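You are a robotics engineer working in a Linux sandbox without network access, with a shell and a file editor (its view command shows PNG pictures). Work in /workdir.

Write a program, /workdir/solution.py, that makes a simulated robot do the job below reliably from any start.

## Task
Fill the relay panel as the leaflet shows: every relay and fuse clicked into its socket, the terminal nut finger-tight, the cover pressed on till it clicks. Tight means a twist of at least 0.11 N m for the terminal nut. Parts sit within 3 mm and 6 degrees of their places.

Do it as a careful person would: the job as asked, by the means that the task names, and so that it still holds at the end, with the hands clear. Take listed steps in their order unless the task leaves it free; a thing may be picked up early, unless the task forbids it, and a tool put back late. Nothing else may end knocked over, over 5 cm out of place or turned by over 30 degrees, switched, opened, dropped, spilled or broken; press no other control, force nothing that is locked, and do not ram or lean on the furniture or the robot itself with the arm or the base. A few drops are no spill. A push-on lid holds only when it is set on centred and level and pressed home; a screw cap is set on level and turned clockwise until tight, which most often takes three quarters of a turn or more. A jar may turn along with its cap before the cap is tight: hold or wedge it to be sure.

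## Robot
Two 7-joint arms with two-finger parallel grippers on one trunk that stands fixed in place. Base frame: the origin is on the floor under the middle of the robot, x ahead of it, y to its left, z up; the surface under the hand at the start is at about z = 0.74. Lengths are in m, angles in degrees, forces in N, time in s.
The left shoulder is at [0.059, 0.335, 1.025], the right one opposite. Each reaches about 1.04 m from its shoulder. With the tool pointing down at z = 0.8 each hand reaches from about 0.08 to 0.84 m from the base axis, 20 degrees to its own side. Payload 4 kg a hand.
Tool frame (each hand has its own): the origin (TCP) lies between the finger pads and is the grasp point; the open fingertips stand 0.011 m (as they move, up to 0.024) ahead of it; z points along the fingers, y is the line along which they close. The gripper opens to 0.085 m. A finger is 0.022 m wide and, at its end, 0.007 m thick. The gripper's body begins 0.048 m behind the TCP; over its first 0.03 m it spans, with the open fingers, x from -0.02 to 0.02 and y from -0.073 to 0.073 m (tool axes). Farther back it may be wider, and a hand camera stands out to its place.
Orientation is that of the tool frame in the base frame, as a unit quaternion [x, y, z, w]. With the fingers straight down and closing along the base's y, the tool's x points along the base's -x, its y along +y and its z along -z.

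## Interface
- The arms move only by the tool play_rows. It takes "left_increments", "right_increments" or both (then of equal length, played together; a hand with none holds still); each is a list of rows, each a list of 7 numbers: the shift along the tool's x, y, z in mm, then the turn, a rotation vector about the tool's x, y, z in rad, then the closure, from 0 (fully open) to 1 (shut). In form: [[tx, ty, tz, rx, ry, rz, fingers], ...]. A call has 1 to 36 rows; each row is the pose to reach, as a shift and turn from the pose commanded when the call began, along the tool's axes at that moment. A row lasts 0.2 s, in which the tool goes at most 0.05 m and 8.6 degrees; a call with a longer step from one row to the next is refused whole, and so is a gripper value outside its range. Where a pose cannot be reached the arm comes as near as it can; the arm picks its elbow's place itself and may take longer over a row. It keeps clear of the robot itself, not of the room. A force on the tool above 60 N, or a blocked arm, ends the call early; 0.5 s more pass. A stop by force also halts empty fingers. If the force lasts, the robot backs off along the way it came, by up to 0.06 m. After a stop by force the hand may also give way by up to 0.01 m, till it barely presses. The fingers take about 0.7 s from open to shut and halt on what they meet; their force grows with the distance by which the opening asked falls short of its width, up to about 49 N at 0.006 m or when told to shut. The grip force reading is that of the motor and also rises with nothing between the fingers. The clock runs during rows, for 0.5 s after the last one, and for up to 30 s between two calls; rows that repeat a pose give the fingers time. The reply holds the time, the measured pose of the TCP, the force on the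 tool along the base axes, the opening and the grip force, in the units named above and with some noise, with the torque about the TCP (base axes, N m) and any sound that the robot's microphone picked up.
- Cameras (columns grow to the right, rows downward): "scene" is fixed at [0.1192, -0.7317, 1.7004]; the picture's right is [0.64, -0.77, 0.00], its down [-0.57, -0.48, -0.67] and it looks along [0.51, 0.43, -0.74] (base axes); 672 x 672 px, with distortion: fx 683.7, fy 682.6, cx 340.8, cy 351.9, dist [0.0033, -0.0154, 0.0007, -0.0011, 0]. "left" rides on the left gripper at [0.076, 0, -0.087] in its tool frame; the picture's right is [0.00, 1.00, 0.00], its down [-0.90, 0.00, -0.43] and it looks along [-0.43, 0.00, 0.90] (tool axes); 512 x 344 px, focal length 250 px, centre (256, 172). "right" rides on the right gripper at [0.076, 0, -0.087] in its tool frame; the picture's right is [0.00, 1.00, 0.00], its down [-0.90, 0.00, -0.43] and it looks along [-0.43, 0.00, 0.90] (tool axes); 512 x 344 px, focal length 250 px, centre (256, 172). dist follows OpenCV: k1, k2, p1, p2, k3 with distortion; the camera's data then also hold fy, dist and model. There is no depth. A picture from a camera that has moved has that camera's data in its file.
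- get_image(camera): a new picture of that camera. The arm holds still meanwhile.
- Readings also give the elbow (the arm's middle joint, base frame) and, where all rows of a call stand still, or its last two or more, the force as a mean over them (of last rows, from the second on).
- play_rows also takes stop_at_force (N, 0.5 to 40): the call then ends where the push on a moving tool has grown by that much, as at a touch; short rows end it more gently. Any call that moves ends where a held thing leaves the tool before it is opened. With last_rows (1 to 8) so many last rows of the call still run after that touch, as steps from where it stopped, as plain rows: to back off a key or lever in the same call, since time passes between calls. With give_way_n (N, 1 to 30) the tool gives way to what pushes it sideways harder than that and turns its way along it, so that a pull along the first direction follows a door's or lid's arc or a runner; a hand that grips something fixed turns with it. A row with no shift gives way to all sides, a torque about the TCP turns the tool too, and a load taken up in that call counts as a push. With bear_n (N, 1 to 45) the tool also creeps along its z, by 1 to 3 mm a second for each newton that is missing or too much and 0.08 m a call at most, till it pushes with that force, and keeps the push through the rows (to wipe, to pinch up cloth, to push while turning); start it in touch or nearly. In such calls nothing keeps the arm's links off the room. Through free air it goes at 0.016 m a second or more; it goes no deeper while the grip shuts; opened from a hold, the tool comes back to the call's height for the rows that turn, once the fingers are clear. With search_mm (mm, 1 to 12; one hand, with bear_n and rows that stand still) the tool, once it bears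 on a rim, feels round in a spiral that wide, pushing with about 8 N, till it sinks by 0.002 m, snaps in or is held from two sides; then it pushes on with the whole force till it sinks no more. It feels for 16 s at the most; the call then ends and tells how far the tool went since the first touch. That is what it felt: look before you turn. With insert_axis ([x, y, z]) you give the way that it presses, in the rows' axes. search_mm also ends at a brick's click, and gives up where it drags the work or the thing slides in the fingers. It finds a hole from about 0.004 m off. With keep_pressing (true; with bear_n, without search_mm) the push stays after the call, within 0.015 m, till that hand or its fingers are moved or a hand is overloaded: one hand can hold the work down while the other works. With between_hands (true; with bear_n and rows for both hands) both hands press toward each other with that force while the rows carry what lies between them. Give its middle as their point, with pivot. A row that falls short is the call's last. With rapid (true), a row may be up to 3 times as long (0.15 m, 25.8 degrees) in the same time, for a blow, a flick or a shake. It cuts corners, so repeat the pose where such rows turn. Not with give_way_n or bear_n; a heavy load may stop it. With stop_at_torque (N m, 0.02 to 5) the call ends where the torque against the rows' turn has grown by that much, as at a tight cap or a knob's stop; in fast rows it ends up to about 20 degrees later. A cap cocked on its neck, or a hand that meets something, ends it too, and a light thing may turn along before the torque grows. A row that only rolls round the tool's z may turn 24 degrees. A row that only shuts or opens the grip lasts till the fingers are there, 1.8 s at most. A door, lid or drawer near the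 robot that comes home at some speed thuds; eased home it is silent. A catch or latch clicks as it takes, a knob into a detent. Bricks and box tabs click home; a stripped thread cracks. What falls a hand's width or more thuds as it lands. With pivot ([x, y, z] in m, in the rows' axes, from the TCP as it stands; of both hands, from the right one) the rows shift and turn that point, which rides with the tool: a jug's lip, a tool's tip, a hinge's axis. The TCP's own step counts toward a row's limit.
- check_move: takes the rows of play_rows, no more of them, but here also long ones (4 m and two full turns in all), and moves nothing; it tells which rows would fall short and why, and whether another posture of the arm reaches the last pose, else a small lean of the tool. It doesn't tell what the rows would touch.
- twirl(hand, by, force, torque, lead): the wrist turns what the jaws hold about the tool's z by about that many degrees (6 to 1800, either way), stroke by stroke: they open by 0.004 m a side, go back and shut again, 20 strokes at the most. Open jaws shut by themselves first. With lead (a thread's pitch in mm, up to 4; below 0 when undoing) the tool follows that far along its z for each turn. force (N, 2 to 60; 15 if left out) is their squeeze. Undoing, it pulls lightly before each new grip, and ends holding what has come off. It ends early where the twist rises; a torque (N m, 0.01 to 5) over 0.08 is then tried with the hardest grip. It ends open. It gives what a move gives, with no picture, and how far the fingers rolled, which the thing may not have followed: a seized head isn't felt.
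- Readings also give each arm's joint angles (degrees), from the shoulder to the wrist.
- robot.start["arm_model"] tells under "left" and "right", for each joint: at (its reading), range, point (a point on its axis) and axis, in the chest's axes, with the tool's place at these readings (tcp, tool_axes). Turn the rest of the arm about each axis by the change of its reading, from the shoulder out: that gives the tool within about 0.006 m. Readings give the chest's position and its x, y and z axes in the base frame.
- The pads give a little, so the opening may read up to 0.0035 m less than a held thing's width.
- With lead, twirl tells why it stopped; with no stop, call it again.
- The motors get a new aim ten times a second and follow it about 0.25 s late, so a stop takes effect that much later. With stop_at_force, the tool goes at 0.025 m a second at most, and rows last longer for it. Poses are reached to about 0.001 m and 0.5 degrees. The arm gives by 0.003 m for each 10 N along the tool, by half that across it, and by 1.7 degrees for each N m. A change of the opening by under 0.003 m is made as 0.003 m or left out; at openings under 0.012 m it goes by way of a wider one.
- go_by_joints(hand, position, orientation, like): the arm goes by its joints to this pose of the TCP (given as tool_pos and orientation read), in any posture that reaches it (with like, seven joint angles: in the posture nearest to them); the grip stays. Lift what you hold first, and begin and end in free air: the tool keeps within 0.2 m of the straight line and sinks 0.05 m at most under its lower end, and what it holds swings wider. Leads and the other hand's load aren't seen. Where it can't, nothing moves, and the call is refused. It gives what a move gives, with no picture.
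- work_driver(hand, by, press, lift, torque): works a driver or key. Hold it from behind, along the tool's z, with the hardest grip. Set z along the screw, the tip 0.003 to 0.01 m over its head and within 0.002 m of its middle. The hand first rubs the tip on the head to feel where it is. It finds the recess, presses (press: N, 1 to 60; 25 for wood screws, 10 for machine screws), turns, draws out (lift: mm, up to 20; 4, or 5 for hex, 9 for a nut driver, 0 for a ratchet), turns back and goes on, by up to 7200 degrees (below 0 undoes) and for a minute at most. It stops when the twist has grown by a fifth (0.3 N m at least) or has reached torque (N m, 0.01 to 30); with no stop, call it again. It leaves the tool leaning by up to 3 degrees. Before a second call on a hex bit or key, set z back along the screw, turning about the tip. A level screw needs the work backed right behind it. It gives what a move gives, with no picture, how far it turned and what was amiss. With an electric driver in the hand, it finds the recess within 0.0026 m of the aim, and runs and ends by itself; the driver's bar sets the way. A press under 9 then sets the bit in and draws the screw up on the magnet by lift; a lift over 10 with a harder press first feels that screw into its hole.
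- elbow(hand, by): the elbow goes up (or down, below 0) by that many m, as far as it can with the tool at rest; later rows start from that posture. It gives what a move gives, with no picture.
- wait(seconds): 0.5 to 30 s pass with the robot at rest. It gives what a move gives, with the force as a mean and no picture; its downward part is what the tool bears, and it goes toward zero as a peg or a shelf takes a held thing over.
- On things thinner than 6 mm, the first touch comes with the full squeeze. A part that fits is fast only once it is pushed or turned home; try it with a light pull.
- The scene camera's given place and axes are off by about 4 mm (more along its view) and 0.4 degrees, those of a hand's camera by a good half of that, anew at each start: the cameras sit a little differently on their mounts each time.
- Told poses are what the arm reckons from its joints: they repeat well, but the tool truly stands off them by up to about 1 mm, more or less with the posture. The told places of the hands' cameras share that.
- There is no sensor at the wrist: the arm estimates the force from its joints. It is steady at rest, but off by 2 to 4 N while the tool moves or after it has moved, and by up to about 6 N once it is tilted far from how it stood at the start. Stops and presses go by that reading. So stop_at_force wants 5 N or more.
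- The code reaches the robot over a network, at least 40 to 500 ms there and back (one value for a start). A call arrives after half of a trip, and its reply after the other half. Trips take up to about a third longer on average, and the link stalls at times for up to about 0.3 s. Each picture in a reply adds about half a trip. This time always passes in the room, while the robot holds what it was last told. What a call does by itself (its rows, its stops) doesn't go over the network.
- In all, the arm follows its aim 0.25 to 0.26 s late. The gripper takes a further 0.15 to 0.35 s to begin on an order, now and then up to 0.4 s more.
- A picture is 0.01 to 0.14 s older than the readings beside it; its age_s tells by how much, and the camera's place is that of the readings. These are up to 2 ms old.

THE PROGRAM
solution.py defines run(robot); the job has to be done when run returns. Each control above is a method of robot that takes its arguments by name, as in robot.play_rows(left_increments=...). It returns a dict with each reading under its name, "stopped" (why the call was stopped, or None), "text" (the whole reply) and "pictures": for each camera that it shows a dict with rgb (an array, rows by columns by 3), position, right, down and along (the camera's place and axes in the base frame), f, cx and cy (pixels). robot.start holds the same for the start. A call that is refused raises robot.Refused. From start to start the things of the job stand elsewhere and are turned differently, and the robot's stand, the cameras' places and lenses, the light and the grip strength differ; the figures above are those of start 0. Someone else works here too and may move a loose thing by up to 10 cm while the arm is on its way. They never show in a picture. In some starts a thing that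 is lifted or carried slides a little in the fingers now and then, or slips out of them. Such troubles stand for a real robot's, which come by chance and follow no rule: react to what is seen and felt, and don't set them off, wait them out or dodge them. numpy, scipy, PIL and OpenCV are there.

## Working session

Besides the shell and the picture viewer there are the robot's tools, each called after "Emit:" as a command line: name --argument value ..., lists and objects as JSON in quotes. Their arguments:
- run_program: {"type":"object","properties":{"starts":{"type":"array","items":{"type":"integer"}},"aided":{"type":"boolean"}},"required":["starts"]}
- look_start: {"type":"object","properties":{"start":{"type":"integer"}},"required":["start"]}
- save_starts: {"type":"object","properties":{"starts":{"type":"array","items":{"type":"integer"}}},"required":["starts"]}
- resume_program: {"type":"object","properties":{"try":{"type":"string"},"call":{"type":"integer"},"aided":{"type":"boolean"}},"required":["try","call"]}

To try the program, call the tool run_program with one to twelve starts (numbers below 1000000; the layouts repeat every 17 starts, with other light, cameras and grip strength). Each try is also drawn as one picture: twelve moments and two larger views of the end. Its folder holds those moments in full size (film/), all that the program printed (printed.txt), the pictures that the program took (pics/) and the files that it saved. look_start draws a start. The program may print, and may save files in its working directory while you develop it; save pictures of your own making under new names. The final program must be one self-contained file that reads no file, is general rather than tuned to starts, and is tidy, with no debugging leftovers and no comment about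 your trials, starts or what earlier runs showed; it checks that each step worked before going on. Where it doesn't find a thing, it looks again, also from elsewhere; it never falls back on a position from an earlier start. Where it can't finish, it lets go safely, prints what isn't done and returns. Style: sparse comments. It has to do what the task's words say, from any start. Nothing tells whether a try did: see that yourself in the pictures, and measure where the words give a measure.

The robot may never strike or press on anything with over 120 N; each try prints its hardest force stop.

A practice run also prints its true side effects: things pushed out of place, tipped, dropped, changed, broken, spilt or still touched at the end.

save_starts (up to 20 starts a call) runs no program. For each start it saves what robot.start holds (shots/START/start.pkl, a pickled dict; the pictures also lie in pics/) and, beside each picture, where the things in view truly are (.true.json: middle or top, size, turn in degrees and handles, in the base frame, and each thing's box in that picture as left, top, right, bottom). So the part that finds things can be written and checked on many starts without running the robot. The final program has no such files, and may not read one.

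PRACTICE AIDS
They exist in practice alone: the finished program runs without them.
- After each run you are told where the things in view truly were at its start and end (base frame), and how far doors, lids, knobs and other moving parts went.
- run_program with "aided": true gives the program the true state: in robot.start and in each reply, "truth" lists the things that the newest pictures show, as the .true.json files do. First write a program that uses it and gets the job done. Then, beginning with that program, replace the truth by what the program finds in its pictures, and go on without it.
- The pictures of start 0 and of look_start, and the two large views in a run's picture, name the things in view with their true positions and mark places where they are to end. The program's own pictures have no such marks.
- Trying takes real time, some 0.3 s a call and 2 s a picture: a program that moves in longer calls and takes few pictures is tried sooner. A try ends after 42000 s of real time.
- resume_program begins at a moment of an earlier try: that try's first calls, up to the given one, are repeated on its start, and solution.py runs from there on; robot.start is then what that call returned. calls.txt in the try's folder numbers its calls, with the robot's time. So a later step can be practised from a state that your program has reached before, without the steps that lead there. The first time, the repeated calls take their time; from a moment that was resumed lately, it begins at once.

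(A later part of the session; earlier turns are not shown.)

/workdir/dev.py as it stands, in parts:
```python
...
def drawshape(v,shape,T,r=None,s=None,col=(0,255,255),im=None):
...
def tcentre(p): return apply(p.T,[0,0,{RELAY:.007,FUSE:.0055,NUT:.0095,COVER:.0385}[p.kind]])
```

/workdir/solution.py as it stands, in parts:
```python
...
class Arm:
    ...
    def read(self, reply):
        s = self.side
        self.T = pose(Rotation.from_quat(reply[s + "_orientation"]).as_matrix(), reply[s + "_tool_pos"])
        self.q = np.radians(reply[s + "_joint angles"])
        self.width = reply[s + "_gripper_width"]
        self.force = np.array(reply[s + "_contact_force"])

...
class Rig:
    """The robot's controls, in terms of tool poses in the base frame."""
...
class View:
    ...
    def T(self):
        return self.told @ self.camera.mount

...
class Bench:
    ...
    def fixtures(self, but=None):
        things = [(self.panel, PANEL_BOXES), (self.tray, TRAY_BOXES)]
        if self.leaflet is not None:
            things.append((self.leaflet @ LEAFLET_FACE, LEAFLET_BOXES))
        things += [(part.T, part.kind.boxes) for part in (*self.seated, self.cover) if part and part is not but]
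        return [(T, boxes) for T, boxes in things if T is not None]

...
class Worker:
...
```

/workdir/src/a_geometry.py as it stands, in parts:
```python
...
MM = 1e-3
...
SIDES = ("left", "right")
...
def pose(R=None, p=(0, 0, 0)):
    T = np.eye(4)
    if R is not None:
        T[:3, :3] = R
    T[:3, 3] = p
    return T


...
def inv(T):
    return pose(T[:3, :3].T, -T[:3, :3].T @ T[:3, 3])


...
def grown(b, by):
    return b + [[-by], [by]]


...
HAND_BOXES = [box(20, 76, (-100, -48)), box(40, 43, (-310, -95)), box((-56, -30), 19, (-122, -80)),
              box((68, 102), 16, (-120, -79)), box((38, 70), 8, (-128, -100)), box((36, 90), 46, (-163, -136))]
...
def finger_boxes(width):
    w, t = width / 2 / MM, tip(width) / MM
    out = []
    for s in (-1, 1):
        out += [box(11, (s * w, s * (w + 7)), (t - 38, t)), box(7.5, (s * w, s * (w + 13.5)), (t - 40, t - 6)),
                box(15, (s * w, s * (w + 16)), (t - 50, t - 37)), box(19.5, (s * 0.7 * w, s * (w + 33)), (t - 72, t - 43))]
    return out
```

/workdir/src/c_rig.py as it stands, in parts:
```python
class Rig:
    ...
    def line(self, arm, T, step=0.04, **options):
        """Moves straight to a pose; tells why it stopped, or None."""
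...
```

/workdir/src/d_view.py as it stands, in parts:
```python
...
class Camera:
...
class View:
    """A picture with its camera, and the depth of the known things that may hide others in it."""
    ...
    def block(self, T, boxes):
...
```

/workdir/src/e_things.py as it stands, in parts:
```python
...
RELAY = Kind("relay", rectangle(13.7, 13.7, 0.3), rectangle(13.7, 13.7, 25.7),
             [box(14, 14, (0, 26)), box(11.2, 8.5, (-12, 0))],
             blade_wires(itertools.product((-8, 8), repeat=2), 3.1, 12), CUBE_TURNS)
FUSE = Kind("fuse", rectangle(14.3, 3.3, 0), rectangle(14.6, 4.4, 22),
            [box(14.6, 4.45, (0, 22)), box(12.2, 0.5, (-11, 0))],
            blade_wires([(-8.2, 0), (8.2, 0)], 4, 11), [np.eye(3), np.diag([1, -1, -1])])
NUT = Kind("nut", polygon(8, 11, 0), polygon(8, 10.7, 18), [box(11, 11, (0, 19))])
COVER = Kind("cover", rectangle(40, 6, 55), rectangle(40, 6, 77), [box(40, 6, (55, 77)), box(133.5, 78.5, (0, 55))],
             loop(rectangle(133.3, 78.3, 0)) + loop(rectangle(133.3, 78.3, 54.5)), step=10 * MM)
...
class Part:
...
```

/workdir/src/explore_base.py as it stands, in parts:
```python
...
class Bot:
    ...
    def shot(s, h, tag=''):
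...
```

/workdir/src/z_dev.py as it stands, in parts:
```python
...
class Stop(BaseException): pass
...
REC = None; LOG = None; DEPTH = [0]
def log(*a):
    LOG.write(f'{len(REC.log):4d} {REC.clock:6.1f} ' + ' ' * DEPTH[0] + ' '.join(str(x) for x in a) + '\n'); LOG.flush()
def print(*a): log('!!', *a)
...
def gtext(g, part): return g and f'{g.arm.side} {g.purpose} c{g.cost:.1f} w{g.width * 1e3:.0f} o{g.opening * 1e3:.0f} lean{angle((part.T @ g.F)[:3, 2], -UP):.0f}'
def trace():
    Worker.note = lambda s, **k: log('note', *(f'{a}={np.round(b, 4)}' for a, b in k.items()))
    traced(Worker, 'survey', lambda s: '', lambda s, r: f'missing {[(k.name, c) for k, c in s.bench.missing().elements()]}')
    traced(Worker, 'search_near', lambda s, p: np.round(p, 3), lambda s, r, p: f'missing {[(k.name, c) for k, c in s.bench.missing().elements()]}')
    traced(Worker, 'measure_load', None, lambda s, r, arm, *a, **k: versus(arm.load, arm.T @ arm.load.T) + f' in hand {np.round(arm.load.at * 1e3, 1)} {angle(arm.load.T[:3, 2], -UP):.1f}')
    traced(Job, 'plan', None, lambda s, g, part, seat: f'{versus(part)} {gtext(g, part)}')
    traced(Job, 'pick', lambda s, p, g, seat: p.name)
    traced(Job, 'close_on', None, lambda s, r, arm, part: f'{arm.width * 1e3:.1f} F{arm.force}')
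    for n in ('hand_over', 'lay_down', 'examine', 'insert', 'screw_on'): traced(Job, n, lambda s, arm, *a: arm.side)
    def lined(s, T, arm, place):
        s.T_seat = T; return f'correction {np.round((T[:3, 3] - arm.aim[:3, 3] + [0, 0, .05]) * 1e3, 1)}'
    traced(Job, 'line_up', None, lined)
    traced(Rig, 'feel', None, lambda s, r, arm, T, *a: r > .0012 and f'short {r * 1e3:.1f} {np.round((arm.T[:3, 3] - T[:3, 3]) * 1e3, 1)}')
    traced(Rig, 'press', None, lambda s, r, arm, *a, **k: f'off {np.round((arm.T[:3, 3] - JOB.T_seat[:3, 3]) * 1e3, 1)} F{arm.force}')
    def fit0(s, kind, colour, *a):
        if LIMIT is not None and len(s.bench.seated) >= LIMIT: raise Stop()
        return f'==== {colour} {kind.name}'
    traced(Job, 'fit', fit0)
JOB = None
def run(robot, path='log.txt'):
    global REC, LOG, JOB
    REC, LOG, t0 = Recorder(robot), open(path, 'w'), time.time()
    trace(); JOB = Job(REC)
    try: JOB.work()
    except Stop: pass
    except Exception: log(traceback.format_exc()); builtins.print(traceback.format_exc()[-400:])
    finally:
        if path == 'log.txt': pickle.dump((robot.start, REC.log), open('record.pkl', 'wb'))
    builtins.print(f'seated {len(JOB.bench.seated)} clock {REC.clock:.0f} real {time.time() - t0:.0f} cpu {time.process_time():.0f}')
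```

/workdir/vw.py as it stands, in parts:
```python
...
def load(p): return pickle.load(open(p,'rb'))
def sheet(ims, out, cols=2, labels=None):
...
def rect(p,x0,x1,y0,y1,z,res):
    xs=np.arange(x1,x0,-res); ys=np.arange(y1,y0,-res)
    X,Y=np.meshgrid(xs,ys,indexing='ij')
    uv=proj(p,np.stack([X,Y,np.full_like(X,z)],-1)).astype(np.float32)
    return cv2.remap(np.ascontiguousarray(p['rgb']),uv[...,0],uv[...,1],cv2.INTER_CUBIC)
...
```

```bash
cd /workdir && cut -c1-190 runs/008_start1/log.txt
```

```text
   0    0.0 survey 
  58  114.3 survey -> missing []
  58  114.3 fit ==== grey relay
  58  114.3  plan -> grey relay at [0.758 0.406 0.754] q0.22 l0.01 tilt90 err [-0.7  0.3  0.1] t90 left pass c4.1 w28 o44 lean2
  58  114.3  plan -> grey relay at [0.721 0.064 0.756] q0.23 l0.02 tilt96 err [ 0.3  1.2 -0.4] t97 right pass c1.5 w28 o44 lean14
  58  114.3  pick grey relay
  61  136.3     . play_rows stopped in row 3 (right hand): the arm was blocked (upper arm on something outside); the commanded pose is now
  61  136.3  !! the right hand could not roll; trying again
  61  136.3  plan -> grey relay at [0.758 0.406 0.754] q0.22 l0.01 tilt90 err [-0.7  0.3  0.1] t90 left pass c4.0 w28 o44 lean2
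  61  136.3  plan -> grey relay at [0.721 0.064 0.756] q0.23 l0.02 tilt96 err [ 0.3  1.2 -0.4] t97 right pass c1.6 w28 o44 lean14
  61  136.3  pick grey relay
  62  139.6     . play_rows stopped in row 3 (right hand): the arm was blocked (upper arm on something outside); the commanded pose is now
  62  139.6  !! the right hand could not roll; trying again
  62  139.6  plan -> grey relay at [0.758 0.406 0.754] q0.22 l0.01 tilt90 err [-0.7  0.3  0.1] t90 left pass c4.0 w28 o44 lean2
  62  139.6  plan -> grey relay at [0.721 0.064 0.756] q0.23 l0.02 tilt96 err [ 0.3  1.2 -0.4] t97 right pass c1.6 w28 o44 lean14
  62  139.6  pick grey relay
  63  142.7     . play_rows stopped in row 3 (right hand): the arm was blocked (upper arm on something outside); the commanded pose is now
  63  142.7  !! the right hand could not roll; trying again
  63  142.7  plan -> grey relay at [0.758 0.406 0.754] q0.22 l0.01 tilt90 err [-0.7  0.3  0.1] t90 left pass c4.0 w28 o44 lean2
  63  142.7  plan -> grey relay at [0.721 0.064 0.756] q0.23 l0.02 tilt96 err [ 0.3  1.2 -0.4] t97 right pass c1.6 w28 o44 lean14
  63  142.7  pick grey relay
  64  146.0     . go_by_joints stopped (right hand): the arm was blocked; the commanded pose is now the measured one
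  64  146.0  !! the right hand did not get there (stopped (right hand): the arm was blocked; the commanded pose is now the measured one); trying again
  64  146.0  plan -> grey relay at [0.758 0.406 0.754] q0.22 l0.01 tilt90 err [-0.7  0.3  0.1] t90 left pass c4.0 w28 o44 lean2
  64  146.0  plan -> grey relay at [0.721 0.064 0.756] q0.23 l0.02 tilt96 err [ 0.3  1.2 -0.4] t97 right pass c1.5 w28 o44 lean14
  64  146.0  pick grey relay
  71  157.9   plan -> grey relay at [0.722 0.064 0.755] q0.21 l0.05 tilt98 err [ 1.2  1.3 -0.6] t97 right pass c1.4 w28 o44 lean12
  75  166.4   close_on -> 27.9 F[ 1.4 -0.8 -0.8]
  77  169.2  hand_over right
  82  176.1   REFUSED go_by_joints it found no way there; nothing moved
  83  176.1   REFUSED go_by_joints it found no way there; nothing moved
  87  184.9   measure_load -> grey relay at [0.419 0.004 0.881] q-0.01 l0.05 tilt54 err [ 0.   5.2 -0.4] t55 in hand [-8.9  0.  24.9] 108.6
  92  193.4   measure_load -> grey relay at [ 0.42  -0.001  0.881] q0.36 l0.02 tilt59 err [-0.3  0.3  0.3] t55 in hand [-6.1  0.  21.3] 113.7
  96  200.8   close_on -> 28.8 F[2.9 0.4 0. ]
 100  203.5   measure_load -> grey relay at [ 0.42  -0.001  0.881] q0.13 l0.00 tilt59 err [-0.3  0.2  1.2] t55 in hand [-0.5  0.  20.7] 0.0
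 101  205.9  insert left
 104  216.0    note gain=0.0689 moved=0.0037 q=0.3617
 104  216.0   line_up -> correction [ 0.2 -0.4 -0. ]
 107  221.0      . play_rows stopped in row 5 (left hand): the force on the tool changed by as much as was asked; the commanded pose now li
 107  221.0   feel -> short 11.0 [-1.1  0.2 11. ]
 108  229.6      . play_rows stopped in row 5 (left hand): it sank and bears again, or is held from two sides; the commanded pose is now th heard: snap
 108  229.6   press -> off [ 0.1 -0.3  0.4] F[-0.9 -0.2  0.5]
 111  233.6 fit ==== black relay
 111  233.6  plan -> black relay at [0.675 0.567 0.756] q0.46 l0.05 tilt96 err [-0.5 -3.3  2.2] t90 left pass c1.9 w28 o44 lean8
 111  233.6  plan -> black relay at [0.43  0.477 0.755] q0.36 l0.06 tilt91 err [-0.5  0.2  1.1] t90 left pass c1.4 w28 o44 lean1
 111  233.6  pick black relay
 118  243.0   plan -> black relay at [0.431 0.477 0.753] q0.61 l0.10 tilt89 err [-0.3  0.4 -0.7] t90 left pass c1.4 w28 o44 lean11
 122  252.5   close_on -> 27.9 F[ 1.2 -0.4  1.1]
 124  255.1  hand_over left
 127  263.9   measure_load -> black relay at [0.42  0.002 0.883] q0.58 l0.10 tilt57 err [-0.3 -2.   0.5] t51 in hand [-6.4  0.  19. ] 106.8
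 133  275.8   measure_load -> black relay at [0.42  0.004 0.882] q0.57 l0.04 tilt54 err [-0.3 -0.4 -0.2] t51 in hand [-5.1  0.  18. ] 103.5
 137  283.2   close_on -> 28.5 F[-0.5 -1.6  2.7]
 141  285.9   measure_load -> black relay at [0.42  0.004 0.882] q0.52 l0.04 tilt54 err [ 0.  -0.2  0.9] t51 in hand [-0.9  0.  22.3] 6.3
 142  288.2  lay_down right
 149  304.2  plan -> black relay at [0.675 0.567 0.756] q0.46 l0.05 tilt96 err [-0.5 -3.3  2.2] t90 left pass c1.9 w28 o44 lean8
 149  304.2  plan -> black relay at [ 0.415 -0.035  0.759] q0.52 l0.04 tilt56 err [  -5.4  -38.5 -122. ] t51 right pass c1.6 w28 o44 lean24
 149  304.2  pick black relay
 166  329.2   plan -> black relay at [ 0.419 -0.041  0.753] q0.61 l0.04 tilt90 err [ 1.   0.1 -1.4] t90 right pass c0.7 w28 o44 lean0
 170  339.2   close_on -> 27.9 F[1.7 0.1 0.6]
 172  341.7  hand_over right
 175  348.1   measure_load -> black relay at [0.42  0.002 0.88 ] q0.50 l0.04 tilt44 err [-0.3  5.  -1.8] t45 in hand [-7.5  0.  20.9] 88.6
 181  357.9   measure_load -> black relay at [ 0.42  -0.001  0.88 ] q0.51 l0.02 tilt41 err [-0.   1.8 -1.5] t45 in hand [-5.4  0.  18.3] 85.8
 185  365.4   close_on -> 28.8 F[ 1.  -2.8  1.4]
 189  368.2   measure_load -> black relay at [ 0.42  -0.002  0.88 ] q0.43 l0.02 tilt41 err [-0.1  0.4 -0.7] t45 in hand [ 0.4  0.  21. ] 1.3
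 190  370.6  insert left
 193  379.5    note gain=0.0661 moved=0.0025 q=0.3149
 193  379.5   line_up -> correction [-0.3 -0.1 -0. ]
 196  385.7      . play_rows stopped in row 12 (left hand): the force on the tool changed by as much as was asked; the commanded pose now l
 196  385.7   feel -> short 9.0 [ 1.4 -0.4  8.9]
 197  392.9      . play_rows stopped in row 5 (left hand): it sank and bears again, or is held from two sides; the commanded pose is now th heard: snap
 197  392.9   press -> off [ 1.4 -1.1 -0.2] F[-1.3  1.7  4.1]
```

```bash
cd /workdir && cut -c1-170 runs/008_start0/log.txt; cat > t.py <<'E'
from dev import *
st,L=load('runs/008_start1/record.pkl')
for i,(n,kw,r) in enumerate(L):
    if n!='get_image' and isinstance(r,dict):
        for s in SIDES:
            if r[s+'_elbow'][0]<0.0 and (kw.get('hand')==s or s+'_increments' in kw): print(i+1,n,s,r[s+'_elbow'],r[s+'_joint angles'],r[s+'_tool_pos'])
E
python t.py | head -20
```

```text
   0    0.0 survey 
  56   91.8 survey -> missing []
  56   91.8 fit ==== grey relay
  56   91.8  plan -> grey relay at [ 0.497 -0.269  0.753] q0.32 l0.09 tilt90 err [ 1.1 -0.  -0.9] t90 left pass c1.2 w28 o44 lean10
  56   91.8  plan -> grey relay at [0.785 0.254 0.754] q0.22 l0.02 tilt89 err [-0.6 -0.7 -0.1] t90 left pass c1.3 w28 o44 lean11
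  56   91.8  pick grey relay
  63  110.9   plan -> grey relay at [ 0.496 -0.27   0.754] q0.34 l0.09 tilt89 err [ 0.2 -0.7  0.1] t90 left pass c1.1 w28 o44 lean11
  69  121.6  !! the fingers did not get the grey relay (opening 0 mm); trying again
  69  121.6  plan -> grey relay at [ 0.496 -0.27   0.754] q0.34 l0.09 tilt89 err [ 0.2 -0.7  0.1] t90 left pass c2.3 w28 o44 lean31
  69  121.6  plan -> grey relay at [0.785 0.254 0.754] q0.22 l0.02 tilt89 err [-0.6 -0.7 -0.1] t90 left pass c1.3 w28 o44 lean11
  69  121.6  pick grey relay
  77  134.0   plan -> grey relay at [0.786 0.254 0.753] q0.33 l0.07 tilt89 err [ 0.5 -0.9 -0.7] t90 left pass c1.1 w28 o44 lean11
  81  141.2   close_on -> 28.0 F[ 0.5  2.8 -0.3]
  83  143.5  hand_over left
  95  167.3   measure_load -> grey relay at [0.419 0.006 0.885] q0.13 l0.07 tilt65 err [0.2 2.3 3.6] t51 in hand [-5.6  0.  14.9] 114.5
 101  179.3   measure_load -> grey relay at [0.419 0.008 0.885] q-0.00 l0.01 tilt70 err [0.2 3.9 3.1] t51 in hand [-4.4  0.  13.9] 119.7
 107  188.3  !! the fingers did not get the grey relay (opening 32 mm); trying again
 107  188.3  hand_over left
 110  194.1   measure_load -> grey relay at [0.42  0.009 0.883] q0.10 l0.01 tilt57 err [0.9 5.1 2.5] t41 in hand [-3.9  0.  12.8] 116.3
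 114  199.5   measure_load -> grey relay at [0.42  0.    0.883] q0.11 l0.05 tilt43 err [ 1.1 -3.7  1.9] t41 in hand [-8.3  0.  19.5] 103.2
 118  205.9   close_on -> 28.4 F[0.2 2.5 3.9]
 122  209.0   measure_load -> grey relay at [0.419 0.003 0.88 ] q0.16 l0.04 tilt43 err [ 0.3 -0.1  1.1] t41 in hand [-0.2  0.  24.7] 2.7
 123  210.6  insert right
 127  222.3    note gain=0.1498 moved=0.0041 q=0.179
 127  222.3   line_up -> correction [ 0.1 -0.3 -0. ]
 130  227.7      . play_rows stopped in row 12 (right hand): the force on the tool changed by as much as was asked; the commanded pose now 
 130  227.7   feel -> short 9.3 [-0.8  1.3  9.2]
 131  232.8      . play_rows stopped in row 5 (right hand): it sank and bears again, or is held from two sides; the commanded pose is now t heard: snap
 131  232.8   press -> off [0.7 0.9 0.1] F[-1.5  0.1  1.8]
 134  235.9 fit ==== black relay
 134  235.9  plan -> black relay at [ 0.736 -0.029  0.753] q0.62 l0.07 tilt88 err [ 0.8 -0.8 -0.5] t90 left pass c1.5 w28 o44 lean22
 134  235.9  plan -> black relay at [ 0.663 -0.043  0.756] q0.42 l0.05 tilt79 err [ 1.3 -0.9 -0.7] t81 left pass c1.6 w28 o44 lean11
 134  235.9  pick black relay
 143  249.8   plan -> black relay at [ 0.735 -0.028  0.754] q0.52 l0.05 tilt89 err [-0.1 -0.5  0.1] t90 left pass c1.5 w28 o44 lean21
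 147  257.6   close_on -> 28.0 F[-0.2 -0.5  1.2]
 149  260.8  hand_over left
 152  268.7   measure_load -> black relay at [0.42  0.005 0.883] q0.65 l0.05 tilt59 err [ 0.1 -0.4  1.2] t56 in hand [-6.   0.  16.7] 113.9
 158  278.4   measure_load -> black relay at [0.42  0.004 0.883] q0.44 l0.04 tilt64 err [ 0.2 -0.1  1.3] t56 in hand [-6.1  0.  17.5] 118.5
 162  284.9   close_on -> 29.2 F[ 1.2 -1.2  1.2]
 166  287.3   measure_load -> black relay at [0.42  0.005 0.883] q0.54 l0.04 tilt64 err [0.  0.1 1.8] t59 in hand [ 0.1  0.  22.1] 1.8
 167  288.8  insert right
 172  302.3    note gain=0.2187 moved=0.0064 q=0.2003
 172  302.3  !! the black relay has slid in the fingers; trying again
 172  302.3  examine right
 181  321.2   measure_load -> black relay at [0.419 0.007 0.873] q0.52 l0.01 tilt45 err [-0.2  1.5 -0. ] t41 in hand [-0.8  0.  23.9] 1.1
 181  321.2  insert right
 186  332.2    note gain=0.1222 moved=0.0029 q=0.2423
 186  332.2   line_up -> correction [ 0.1 -0.1 -0. ]
 189  337.0      . play_rows stopped in row 9 (right hand): the force on the tool changed by as much as was asked; the commanded pose now l
 189  337.0   feel -> short 11.6 [ 0.5  0.  11.6]
 190  350.9   press -> off [ 9.1  6.4 10.3] F[-1.8  2.2  9.3]
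 191  352.2  !! the black relay did not click into its socket; trying again
 191  352.2  examine right
 197  363.5   measure_load -> black relay at [0.418 0.006 0.873] q0.60 l0.01 tilt45 err [-0.7  1.4 -1.1] t44 in hand [-1.   0.  23.6] 3.3
 197  363.5  insert right
 203  376.9    note gain=0.1345 moved=0.0109 q=0.2666
 203  376.9   line_up -> correction [ 0.1 -0.4 -0. ]
 206  382.5      . play_rows stopped in row 13 (right hand): the force on the tool changed by as much as was asked; the commanded pose now 
 206  382.5   feel -> short 7.0 [-1.3  0.9  6.8]
 207  386.4      . play_rows stopped in row 5 (right hand): it sank and bears again, or is held from two sides; the commanded pose is now t heard: snap
 207  386.4   press -> off [-0.7  0.7 -1.2] F[ 0.4 -0.6 -2.6]
30 play_rows left [-0.0101, 0.584, 1.3529] [-102.7, 39.5, -98.5, 108.3, 39.7, 81.1, 18.0] [0.2998, 0.5498, 0.9996]
60 play_rows right [-0.012, -0.5841, 1.353] [-103.0, 39.7, -98.7, 108.3, 39.8, 81.1, 17.8] [0.2998, -0.5502, 1.0002]
61 play_rows right [-0.0101, -0.6189, 1.3229] [-101.0, 45.8, -105.6, 107.9, 45.7, 89.0, 49.4] [0.2949, -0.5582, 1.0081]
62 play_rows right [-0.013, -0.618, 1.3231] [-101.6, 45.7, -108.0, 107.9, 47.5, 91.5, 63.1] [0.2879, -0.5656, 1.0174]
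63 play_rows right [-0.0151, -0.6199, 1.32] [-101.7, 46.2, -110.1, 107.8, 48.7, 94.2, 76.7] [0.2814, -0.5704, 1.025]
128 play_rows right [-0.002, -0.5109, 1.4002] [-105.5, 27.8, -87.5, 108.3, 29.0, 72.2, 37.9] [0.2997, -0.5505, 1.0001]
```

View /workdir/runs/008_start1/film.png

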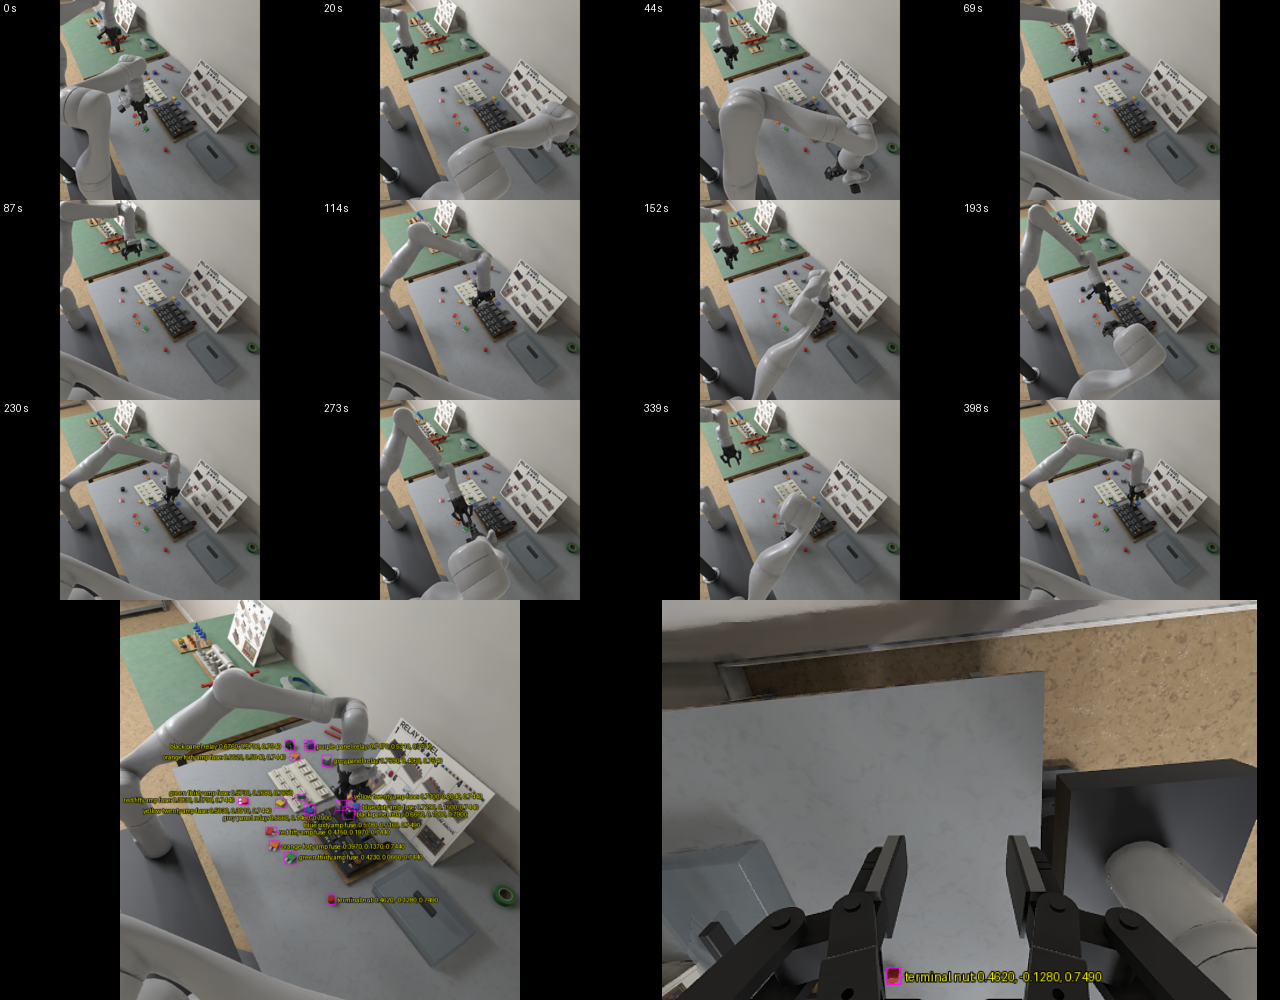

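```bash
cd /workdir && python - <<'E'
def sub(f,a,b):
    s=open(f).read(); assert s.count(a)==1,(f,a,s.count(a)); open(f,'w').write(s.replace(a,b))
f='src/z_dev.py'
sub(f,'''def trace():
''','''CASES = []
def fields(p): return p.kind.name, p.colour, p.T.copy()
def trace():
    shoot, develop, measure, update = Rig.shoot, Worker.develop, Worker.measure_load, Bench.update
    def shoot2(s, arm):
        r = shoot(s, arm); r[0]['index'] = len(REC.log); return r
    def develop2(s, arm, shot):
        v = develop(s, arm, shot); v.index = shot[0]['index']; return v
    def measure2(s, arm, views, *a, **k):
        c = dict(tag='load', views=[v.index for v in views], side=arm.side, before=fields(arm.load), span=arm.span); CASES.append(c)
        r = measure(s, arm, views, *a, **k); c['after'] = fields(arm.load); return r
    def update2(s, views, around):
        c = dict(tag='update', views=[v.index for v in views], around=around, before=[fields(p) for p in s.loose], fixtures=s.fixtures()); CASES.append(c)
        r = update(s, views, around); c['after'] = [fields(p) for p in s.loose]; return r
    Rig.shoot, Worker.develop, Worker.measure_load, Bench.update = shoot2, develop2, measure2, update2
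''')
sub(f,'''        s.T_seat = T; return''','''        CASES.append(dict(tag='hover', views=[max(i + 1 for i, e in enumerate(REC.log) if e[0] == 'get_image')], side=arm.side, before=fields(arm.load), span=arm.span, fixtures=s.bench.fixtures(), place=place))
        s.T_seat = T; return''')
sub(f,'''        if path == 'log.txt': pickle.dump((robot.start, REC.log), open('record.pkl', 'wb'))
''','''        if path == 'log.txt': pickle.dump((robot.start, REC.log), open('record.pkl', 'wb'))
        pickle.dump(dict(cases=CASES, cams={a.side: a.camera and vars(a.camera) for a in JOB.rig.arms}, panel=JOB.bench.panel), open(path.replace('log.txt', 'cases.pkl'), 'wb'))
''')
E
cat > replay.py <<'E'
"""python replay.py RUN [new]: plays a recorded try to its own program (or the present sources)"""
import sys, pickle, glob, cv2, numpy as np
d=sys.argv[1].rstrip('/'); start,L=pickle.load(open(d+'/record.pkl','rb'))
src=open(d+'/solution.py').read().split('# ======== development tracing')[0]
if 'new' in sys.argv: src=''.join(open(f).read() for f in sorted(glob.glob('src/[a-y]_*.py')))
exec(src+open('src/z_dev.py').read())
class Fake:
    class Refused(Exception): pass
    def __init__(s): s.start,s.k=start,0
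    def __getattr__(s,name):
        def call(**kw):
            if s.k>=len(L) or L[s.k][0]!=name: builtins.print('replay ends at',s.k,name); raise Stop()
            r=L[s.k][2]; s.k+=1
            if isinstance(r,str): raise s.Refused(r)
            n=sum(not isinstance(e[2],str) for e in L[:s.k]); r=dict(r)
            r['pictures']={c:dict(p,rgb=cv2.imread(next(f for m in (s.k+1,n+1) for f in glob.glob(f'{d}/pics/{m:03d}_{c}.png')))[...,::-1].copy()) for c,p in r['pictures'].items()}
            return r
        return call
if __name__=='__main__': run(Fake(),d+('/new_log.txt' if 'new' in sys.argv else '/./log.txt'))
E
grep -c . runs/008_start1/calls.txt; sed -n 80,90p runs/008_start1/calls.txt; ls runs/008_start1/pics/*.png | sed -n 27,36p
```

```text
198
80 174.9 s play_rows
81 176.1 s play_rows
82 178.4 s play_rows
83 183.2 s go_by_joints
84 184.9 s play_rows
85 185.2 s get_image
86 189.5 s go_by_joints
87 191.6 s play_rows
88 192.0 s get_image
89 193.4 s play_rows
90 193.6 s get_image
runs/008_start1/pics/089_right.png
runs/008_start1/pics/091_right.png
runs/008_start1/pics/110_right.png
runs/008_start1/pics/113_left.png
runs/008_start1/pics/116_left.png
runs/008_start1/pics/123_right.png
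runs/008_start1/pics/125_left.png
runs/008_start1/pics/130_left.png
runs/008_start1/pics/141_left.png
runs/008_start1/pics/143_left.png
```

```bash
cd /workdir && python - <<'E'
s=open('replay.py').read()
s=s.replace("next(f for m in (s.k+1,n+1) for f in glob.glob(f'{d}/pics/{m:03d}_{c}.png'))","f'{d}/pics/{n+1:03d}_{c}.png'")
open('replay.py','w').write(s)
open('dev.py','a').write('''
KIND={k.name:k for k in (RELAY,FUSE,NUT,COVER)}
def mkpart(f): return Part(KIND[f[0]],f[1],f[2].copy())
class Run:
    def __init__(s,name):
        s.d='/workdir/runs/'+name; s.start,s.L=load(s.d+'/record.pkl'); c=load(s.d+'/cases.pkl'); s.cases=c['cases']; s.panel=c['panel']
        s.cams={k:Camera(**v) for k,v in c['cams'].items()}
    def state(s,i):
        r=next(e[2] for e in s.L[i-1::-1] if e[0]!='get_image' and not isinstance(e[2],str))
        return {h:(pose(Rotation.from_quat(r[h+'_orientation']).as_matrix(),r[h+'_tool_pos']),r[h+'_gripper_width']) for h in SIDES}
    def rgb(s,i):
        n=sum(not isinstance(e[2],str) for e in s.L[:i]); c=s.L[i-1][1]['camera']
        return cv2.imread(f'{s.d}/pics/{n+1:03d}_{c}.png')[...,::-1].copy()
    def view(s,i,holder=None,fixtures=(),grow=MM):
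        _,kw,r=s.L[i-1]; c=kw['camera']; p=dict(r['pictures'][c],rgb=s.rgb(i)); v=View(p,s.cams[c]); v.raw=p['rgb']; v.truth=r.get('truth'); v.cam=c; v.hands=st=s.state(i)
        for h in SIDES: v.block(st[h][0],[grown(b,grow) for b in finger_boxes(st[h][1])]+HAND_BOXES[:1 if h==c else None])
        for T,b in fixtures: v.block(T,b)
        if holder: v.told=inv(st[holder][0])@v.told
        return v
def truth_of(views,part,T):
    c=tcentre(replace(part,T=T))
    ts=[t for v in views for t in v.truth or [] if part.kind.name in t['name'] and (part.kind in (NUT,COVER) or part.colour in t['name'])]
    t=min(ts[::-1],key=lambda t:np.linalg.norm(c-t['centre'])) if ts else None
    return t
''')
E
export OMP_NUM_THREADS=1; (python replay.py runs/008_start0; python replay.py runs/008_start2) & python replay.py runs/008_start1; wait
cat > t.py <<'E'
from dev import *
ims=[];lab=[]
for name,ks in (('008_start0',None),('008_start1',None)):
    R=Run(name)
    for c in [c for c in R.cases if c['tag']!='update' and len(c['views'])!=1 or c['tag']=='hover'][:9 if name[-1]=='0' else 3]:
        p=mkpart(c.get('after') or c['before'])
        for i in c['views']:
            v=R.view(i,c['side']); im=drawshape(v,p.kind.whole,p.T,.036,240); ims.append(im); lab.append(f"{name[-1]} {c['tag']} {i}")
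sheet(ims,'v/a.png',6,lab); print(len(ims))
E
python t.py
```

```text
line 351, in shoot
  File "<string>", line 262, in call
  File "<string>", line 1618, in call
  File "/workdir/replay.py", line 16, in call
    r['pictures']={c:dict(p,rgb=cv2.imread(f'{d}/pics/{n+1:03d}_{c}.png')[...,::-1].copy()) for c,p in r['pictures'].items()}
                                ~~~~~~~~~~~~~~~~~~~~~~~~~~~~~~~~~~~~~~~~~^^^^^^^^^^
TypeError: 'NoneType' object is not subscriptable

seated 0 clock 13 real 0 cpu 0
line 351, in shoot
  File "<string>", line 262, in call
  File "<string>", line 1618, in call
  File "/workdir/replay.py", line 16, in call
    r['pictures']={c:dict(p,rgb=cv2.imread(f'{d}/pics/{n+1:03d}_{c}.png')[...,::-1].copy()) for c,p in r['pictures'].items()}
                                ~~~~~~~~~~~~~~~~~~~~~~~~~~~~~~~~~~~~~~~~~^^^^^^^^^^
TypeError: 'NoneType' object is not subscriptable

seated 0 clock 16 real 0 cpu 0
line 351, in shoot
  File "<string>", line 262, in call
  File "<string>", line 1618, in call
  File "/workdir/replay.py", line 16, in call
    r['pictures']={c:dict(p,rgb=cv2.imread(f'{d}/pics/{n+1:03d}_{c}.png')[...,::-1].copy()) for c,p in r['pictures'].items()}
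                                ~~~~~~~~~~~~~~~~~~~~~~~~~~~~~~~~~~~~~~~~~^^^^^^^^^^
TypeError: 'NoneType' object is not subscriptable

seated 0 clock 14 real 0 cpu 0[ WARN:0@0.302] global loadsave.cpp:275 findDecoder imread_('runs/008_start0/pics/008_right.png'): can't open/read file: check file path/integrity
[ WARN:0@0.312] global loadsave.cpp:275 findDecoder imread_('runs/008_start1/pics/009_right.png'): can't open/read file: check file path/integrity
[ WARN:0@0.292] global loadsave.cpp:275 findDecoder imread_('runs/008_start2/pics/009_right.png'): can't open/read file: check file path/integrity
Traceback (most recent call last):
  File "/workdir/t.py", line 4, in <module>
    R=Run(name)
  File "/workdir/dev.py", line 46, in __init__
    s.cams={k:Camera(**v) for k,v in c['cams'].items()}
              ~~~~~~^^^^^
TypeError: dev.Camera() argument after ** must be a mapping, not NoneType
```

View /workdir/v/a.png

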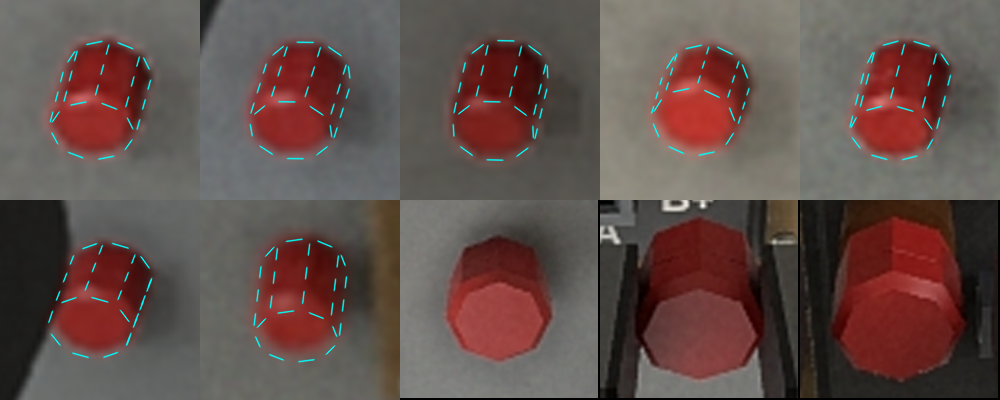

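```bash
cd /workdir && ls runs/008_start1/pics/*.png | xargs -n1 basename | tr '\n' ' ' | cut -c1-700; echo; grep get_image runs/008_start1/calls.txt | cut -d' ' -f1 | tr '\n' ' '; echo; ls runs/008_start1/pics/*.png | wc -l; grep -c get_image runs/008_start1/calls.txt; cat runs/008_start1/pics/089_right.json | head -c 500
```

```text
000_left.png 000_right.png 000_scene.png 004_right.png 007_right.png 010_right.png 013_right.png 016_right.png 019_right.png 021_right.png 025_right.png 029_right.png 034_right.png 036_right.png 043_left.png 046_left.png 049_left.png 052_left.png 056_left.png 058_left.png 061_left.png 065_left.png 068_left.png 072_left.png 075_left.png 087_right.png 089_right.png 091_right.png 110_right.png 113_left.png 116_left.png 123_right.png 125_left.png 130_left.png 141_left.png 143_left.png 146_left.png 156_left.png 161_right.png 163_right.png 170_left.png 171_right.png 195_right.png 197_right.png 199_right.png 209_right.png 213_left.png 216_left.png 223_right.png 224_left.png 229_left.png 

3 6 8 10 13 15 17 20 23 26 28 33 36 38 40 43 45 47 50 53 56 58 67 69 71 85 88 90 97 98 102 112 114 116 125 129 131 138 139 160 162 164 173 177 179 186 187 191 
51
48
{"position": [0.67, 0.0029, 0.9278], "right": [0.1335, 0.991, -0.0118], "down": [0.7628, -0.0951, 0.6396], "along": [0.6327, -0.0944, -0.7686], "f": 250.2, "cx": 256.0, "cy": 172.0, "age_s": 0.039}
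```

```bash
cd /workdir && python - <<'E'
s=open('replay.py').read()
s=s.replace("f'{d}/pics/{n+1:03d}_{c}.png'","PICS[sum(e[0]=='get_image' for e in L[:s.k])-1]").replace("class Fake:","PICS=sorted(glob.glob(d+'/pics/*.png'),key=lambda f:int(f.split('/')[-1].split('_')[0]))[3:]\nclass Fake:")
open('replay.py','w').write(s)
s=open('dev.py').read()
s=s.replace("""        n=sum(not isinstance(e[2],str) for e in s.L[:i]); c=s.L[i-1][1]['camera']
        return cv2.imread(f'{s.d}/pics/{n+1:03d}_{c}.png')[...,::-1].copy()""","""        P=sorted(glob.glob(s.d+'/pics/*.png'),key=lambda f:int(f.split('/')[-1].split('_')[0]))[3:]
        return cv2.imread(P[sum(e[0]=='get_image' for e in s.L[:i])-1])[...,::-1].copy()""")
open('dev.py','w').write(s)
E
export OMP_NUM_THREADS=1; (python replay.py runs/008_start0; python replay.py runs/008_start2) & python replay.py runs/008_start1; wait; python t.py
```

```text
replay ends at 210 go_by_joints
seated 2 clock 390 real 17 cpu 17
replay ends at 200 play_rows
seated 2 clock 397 real 18 cpu 18
replay ends at 168 go_by_joints
seated 2 clock 339 real 16 cpu 17
25
```

View /workdir/v/a.png

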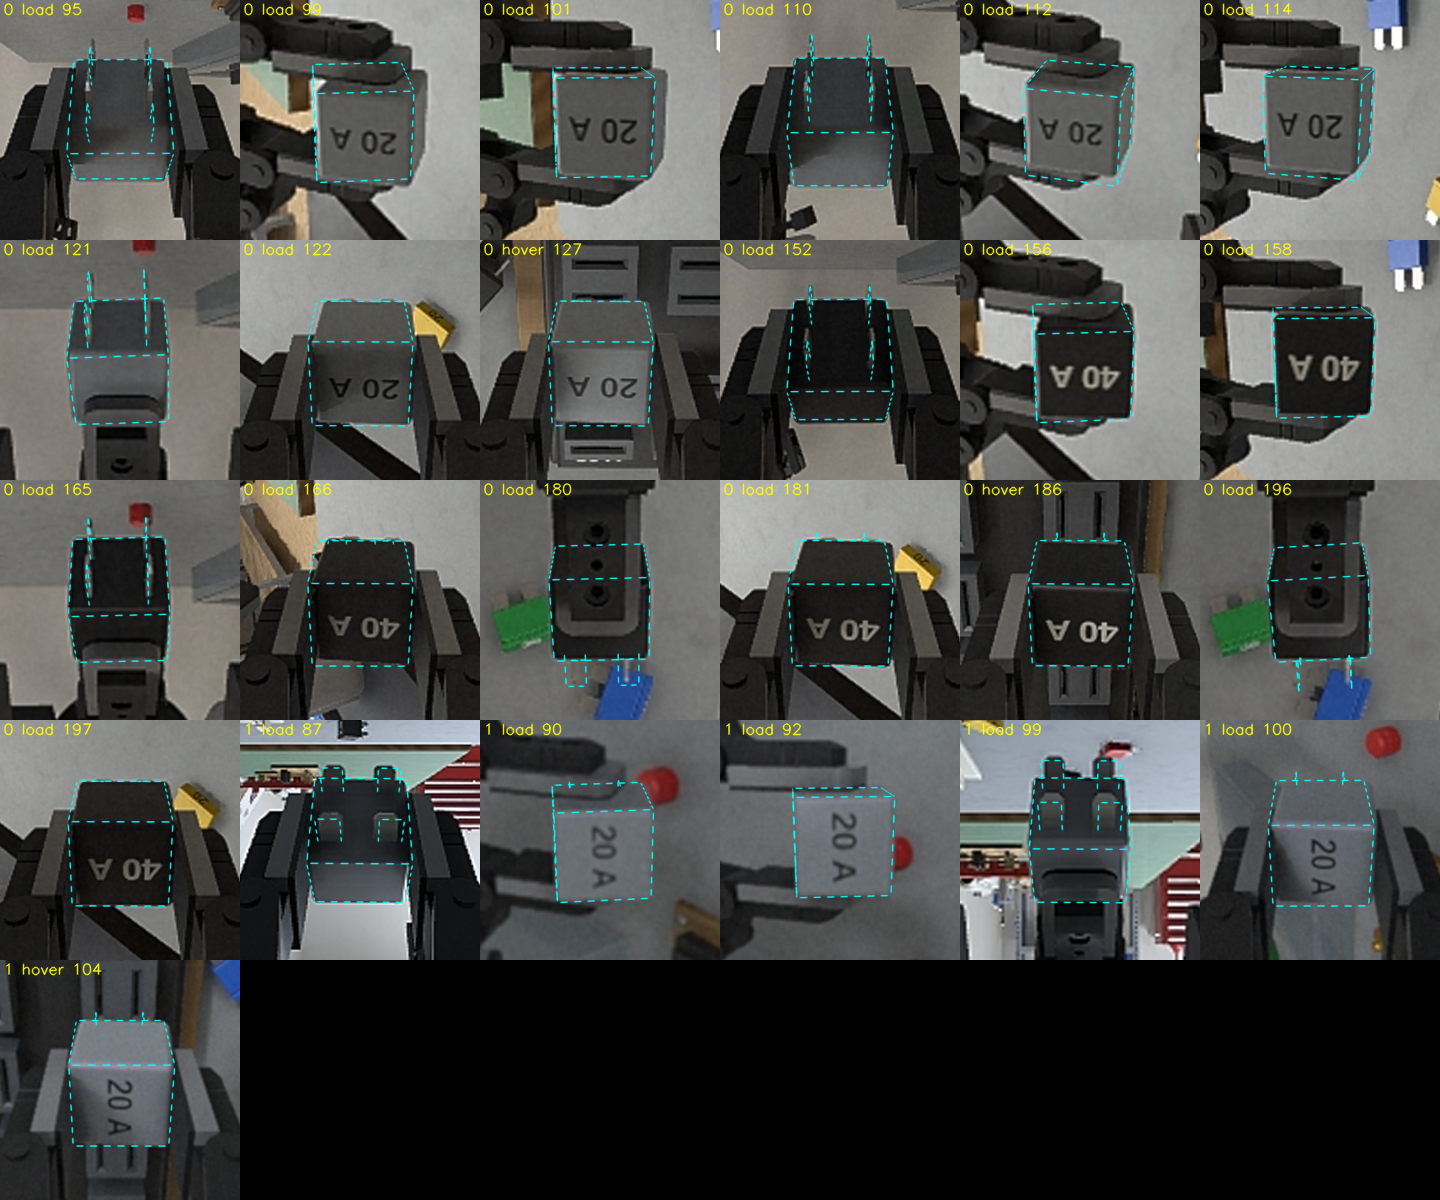

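```bash
cd /workdir && cat > t.py <<'E'
from dev import *
from vw import rect
ims=[];lab=[]
for s in range(17):
    S=load(f'data/survey{s}.pkl'); b=load(f'data/bench{s}.pkl')
    im=rect(S[9],0.15,1.05,-1.15,-0.35,0.74,0.004).copy()
    for y in (-.6,-.7,-.8,-.9,-1.0): cv2.line(im,(int((-.35-y)/.004),0),(int((-.35-y)/.004),12),(255,0,0),1)
    ims.append(im); lab.append(f"{s} {b['panel'][0,3]:.2f} {b['panel'][1,3]:.2f} c{b['cover'][1,3]:.2f}")
sheet(ims,'v/a.png',6,lab)
E
python t.py
```

```text
(no output)
```

View /workdir/v/a.png

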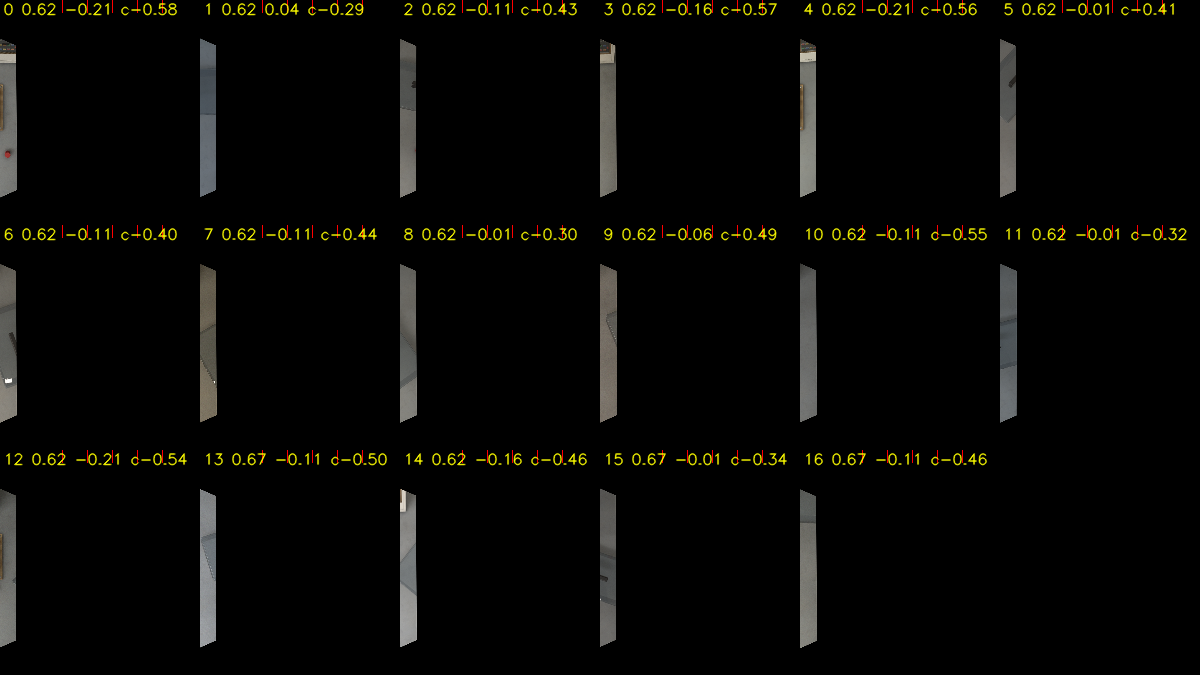

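```bash
cd /workdir && sed -i 's/S\[9\]/S[4]/' t.py && python t.py
```

```text
(no output)
```

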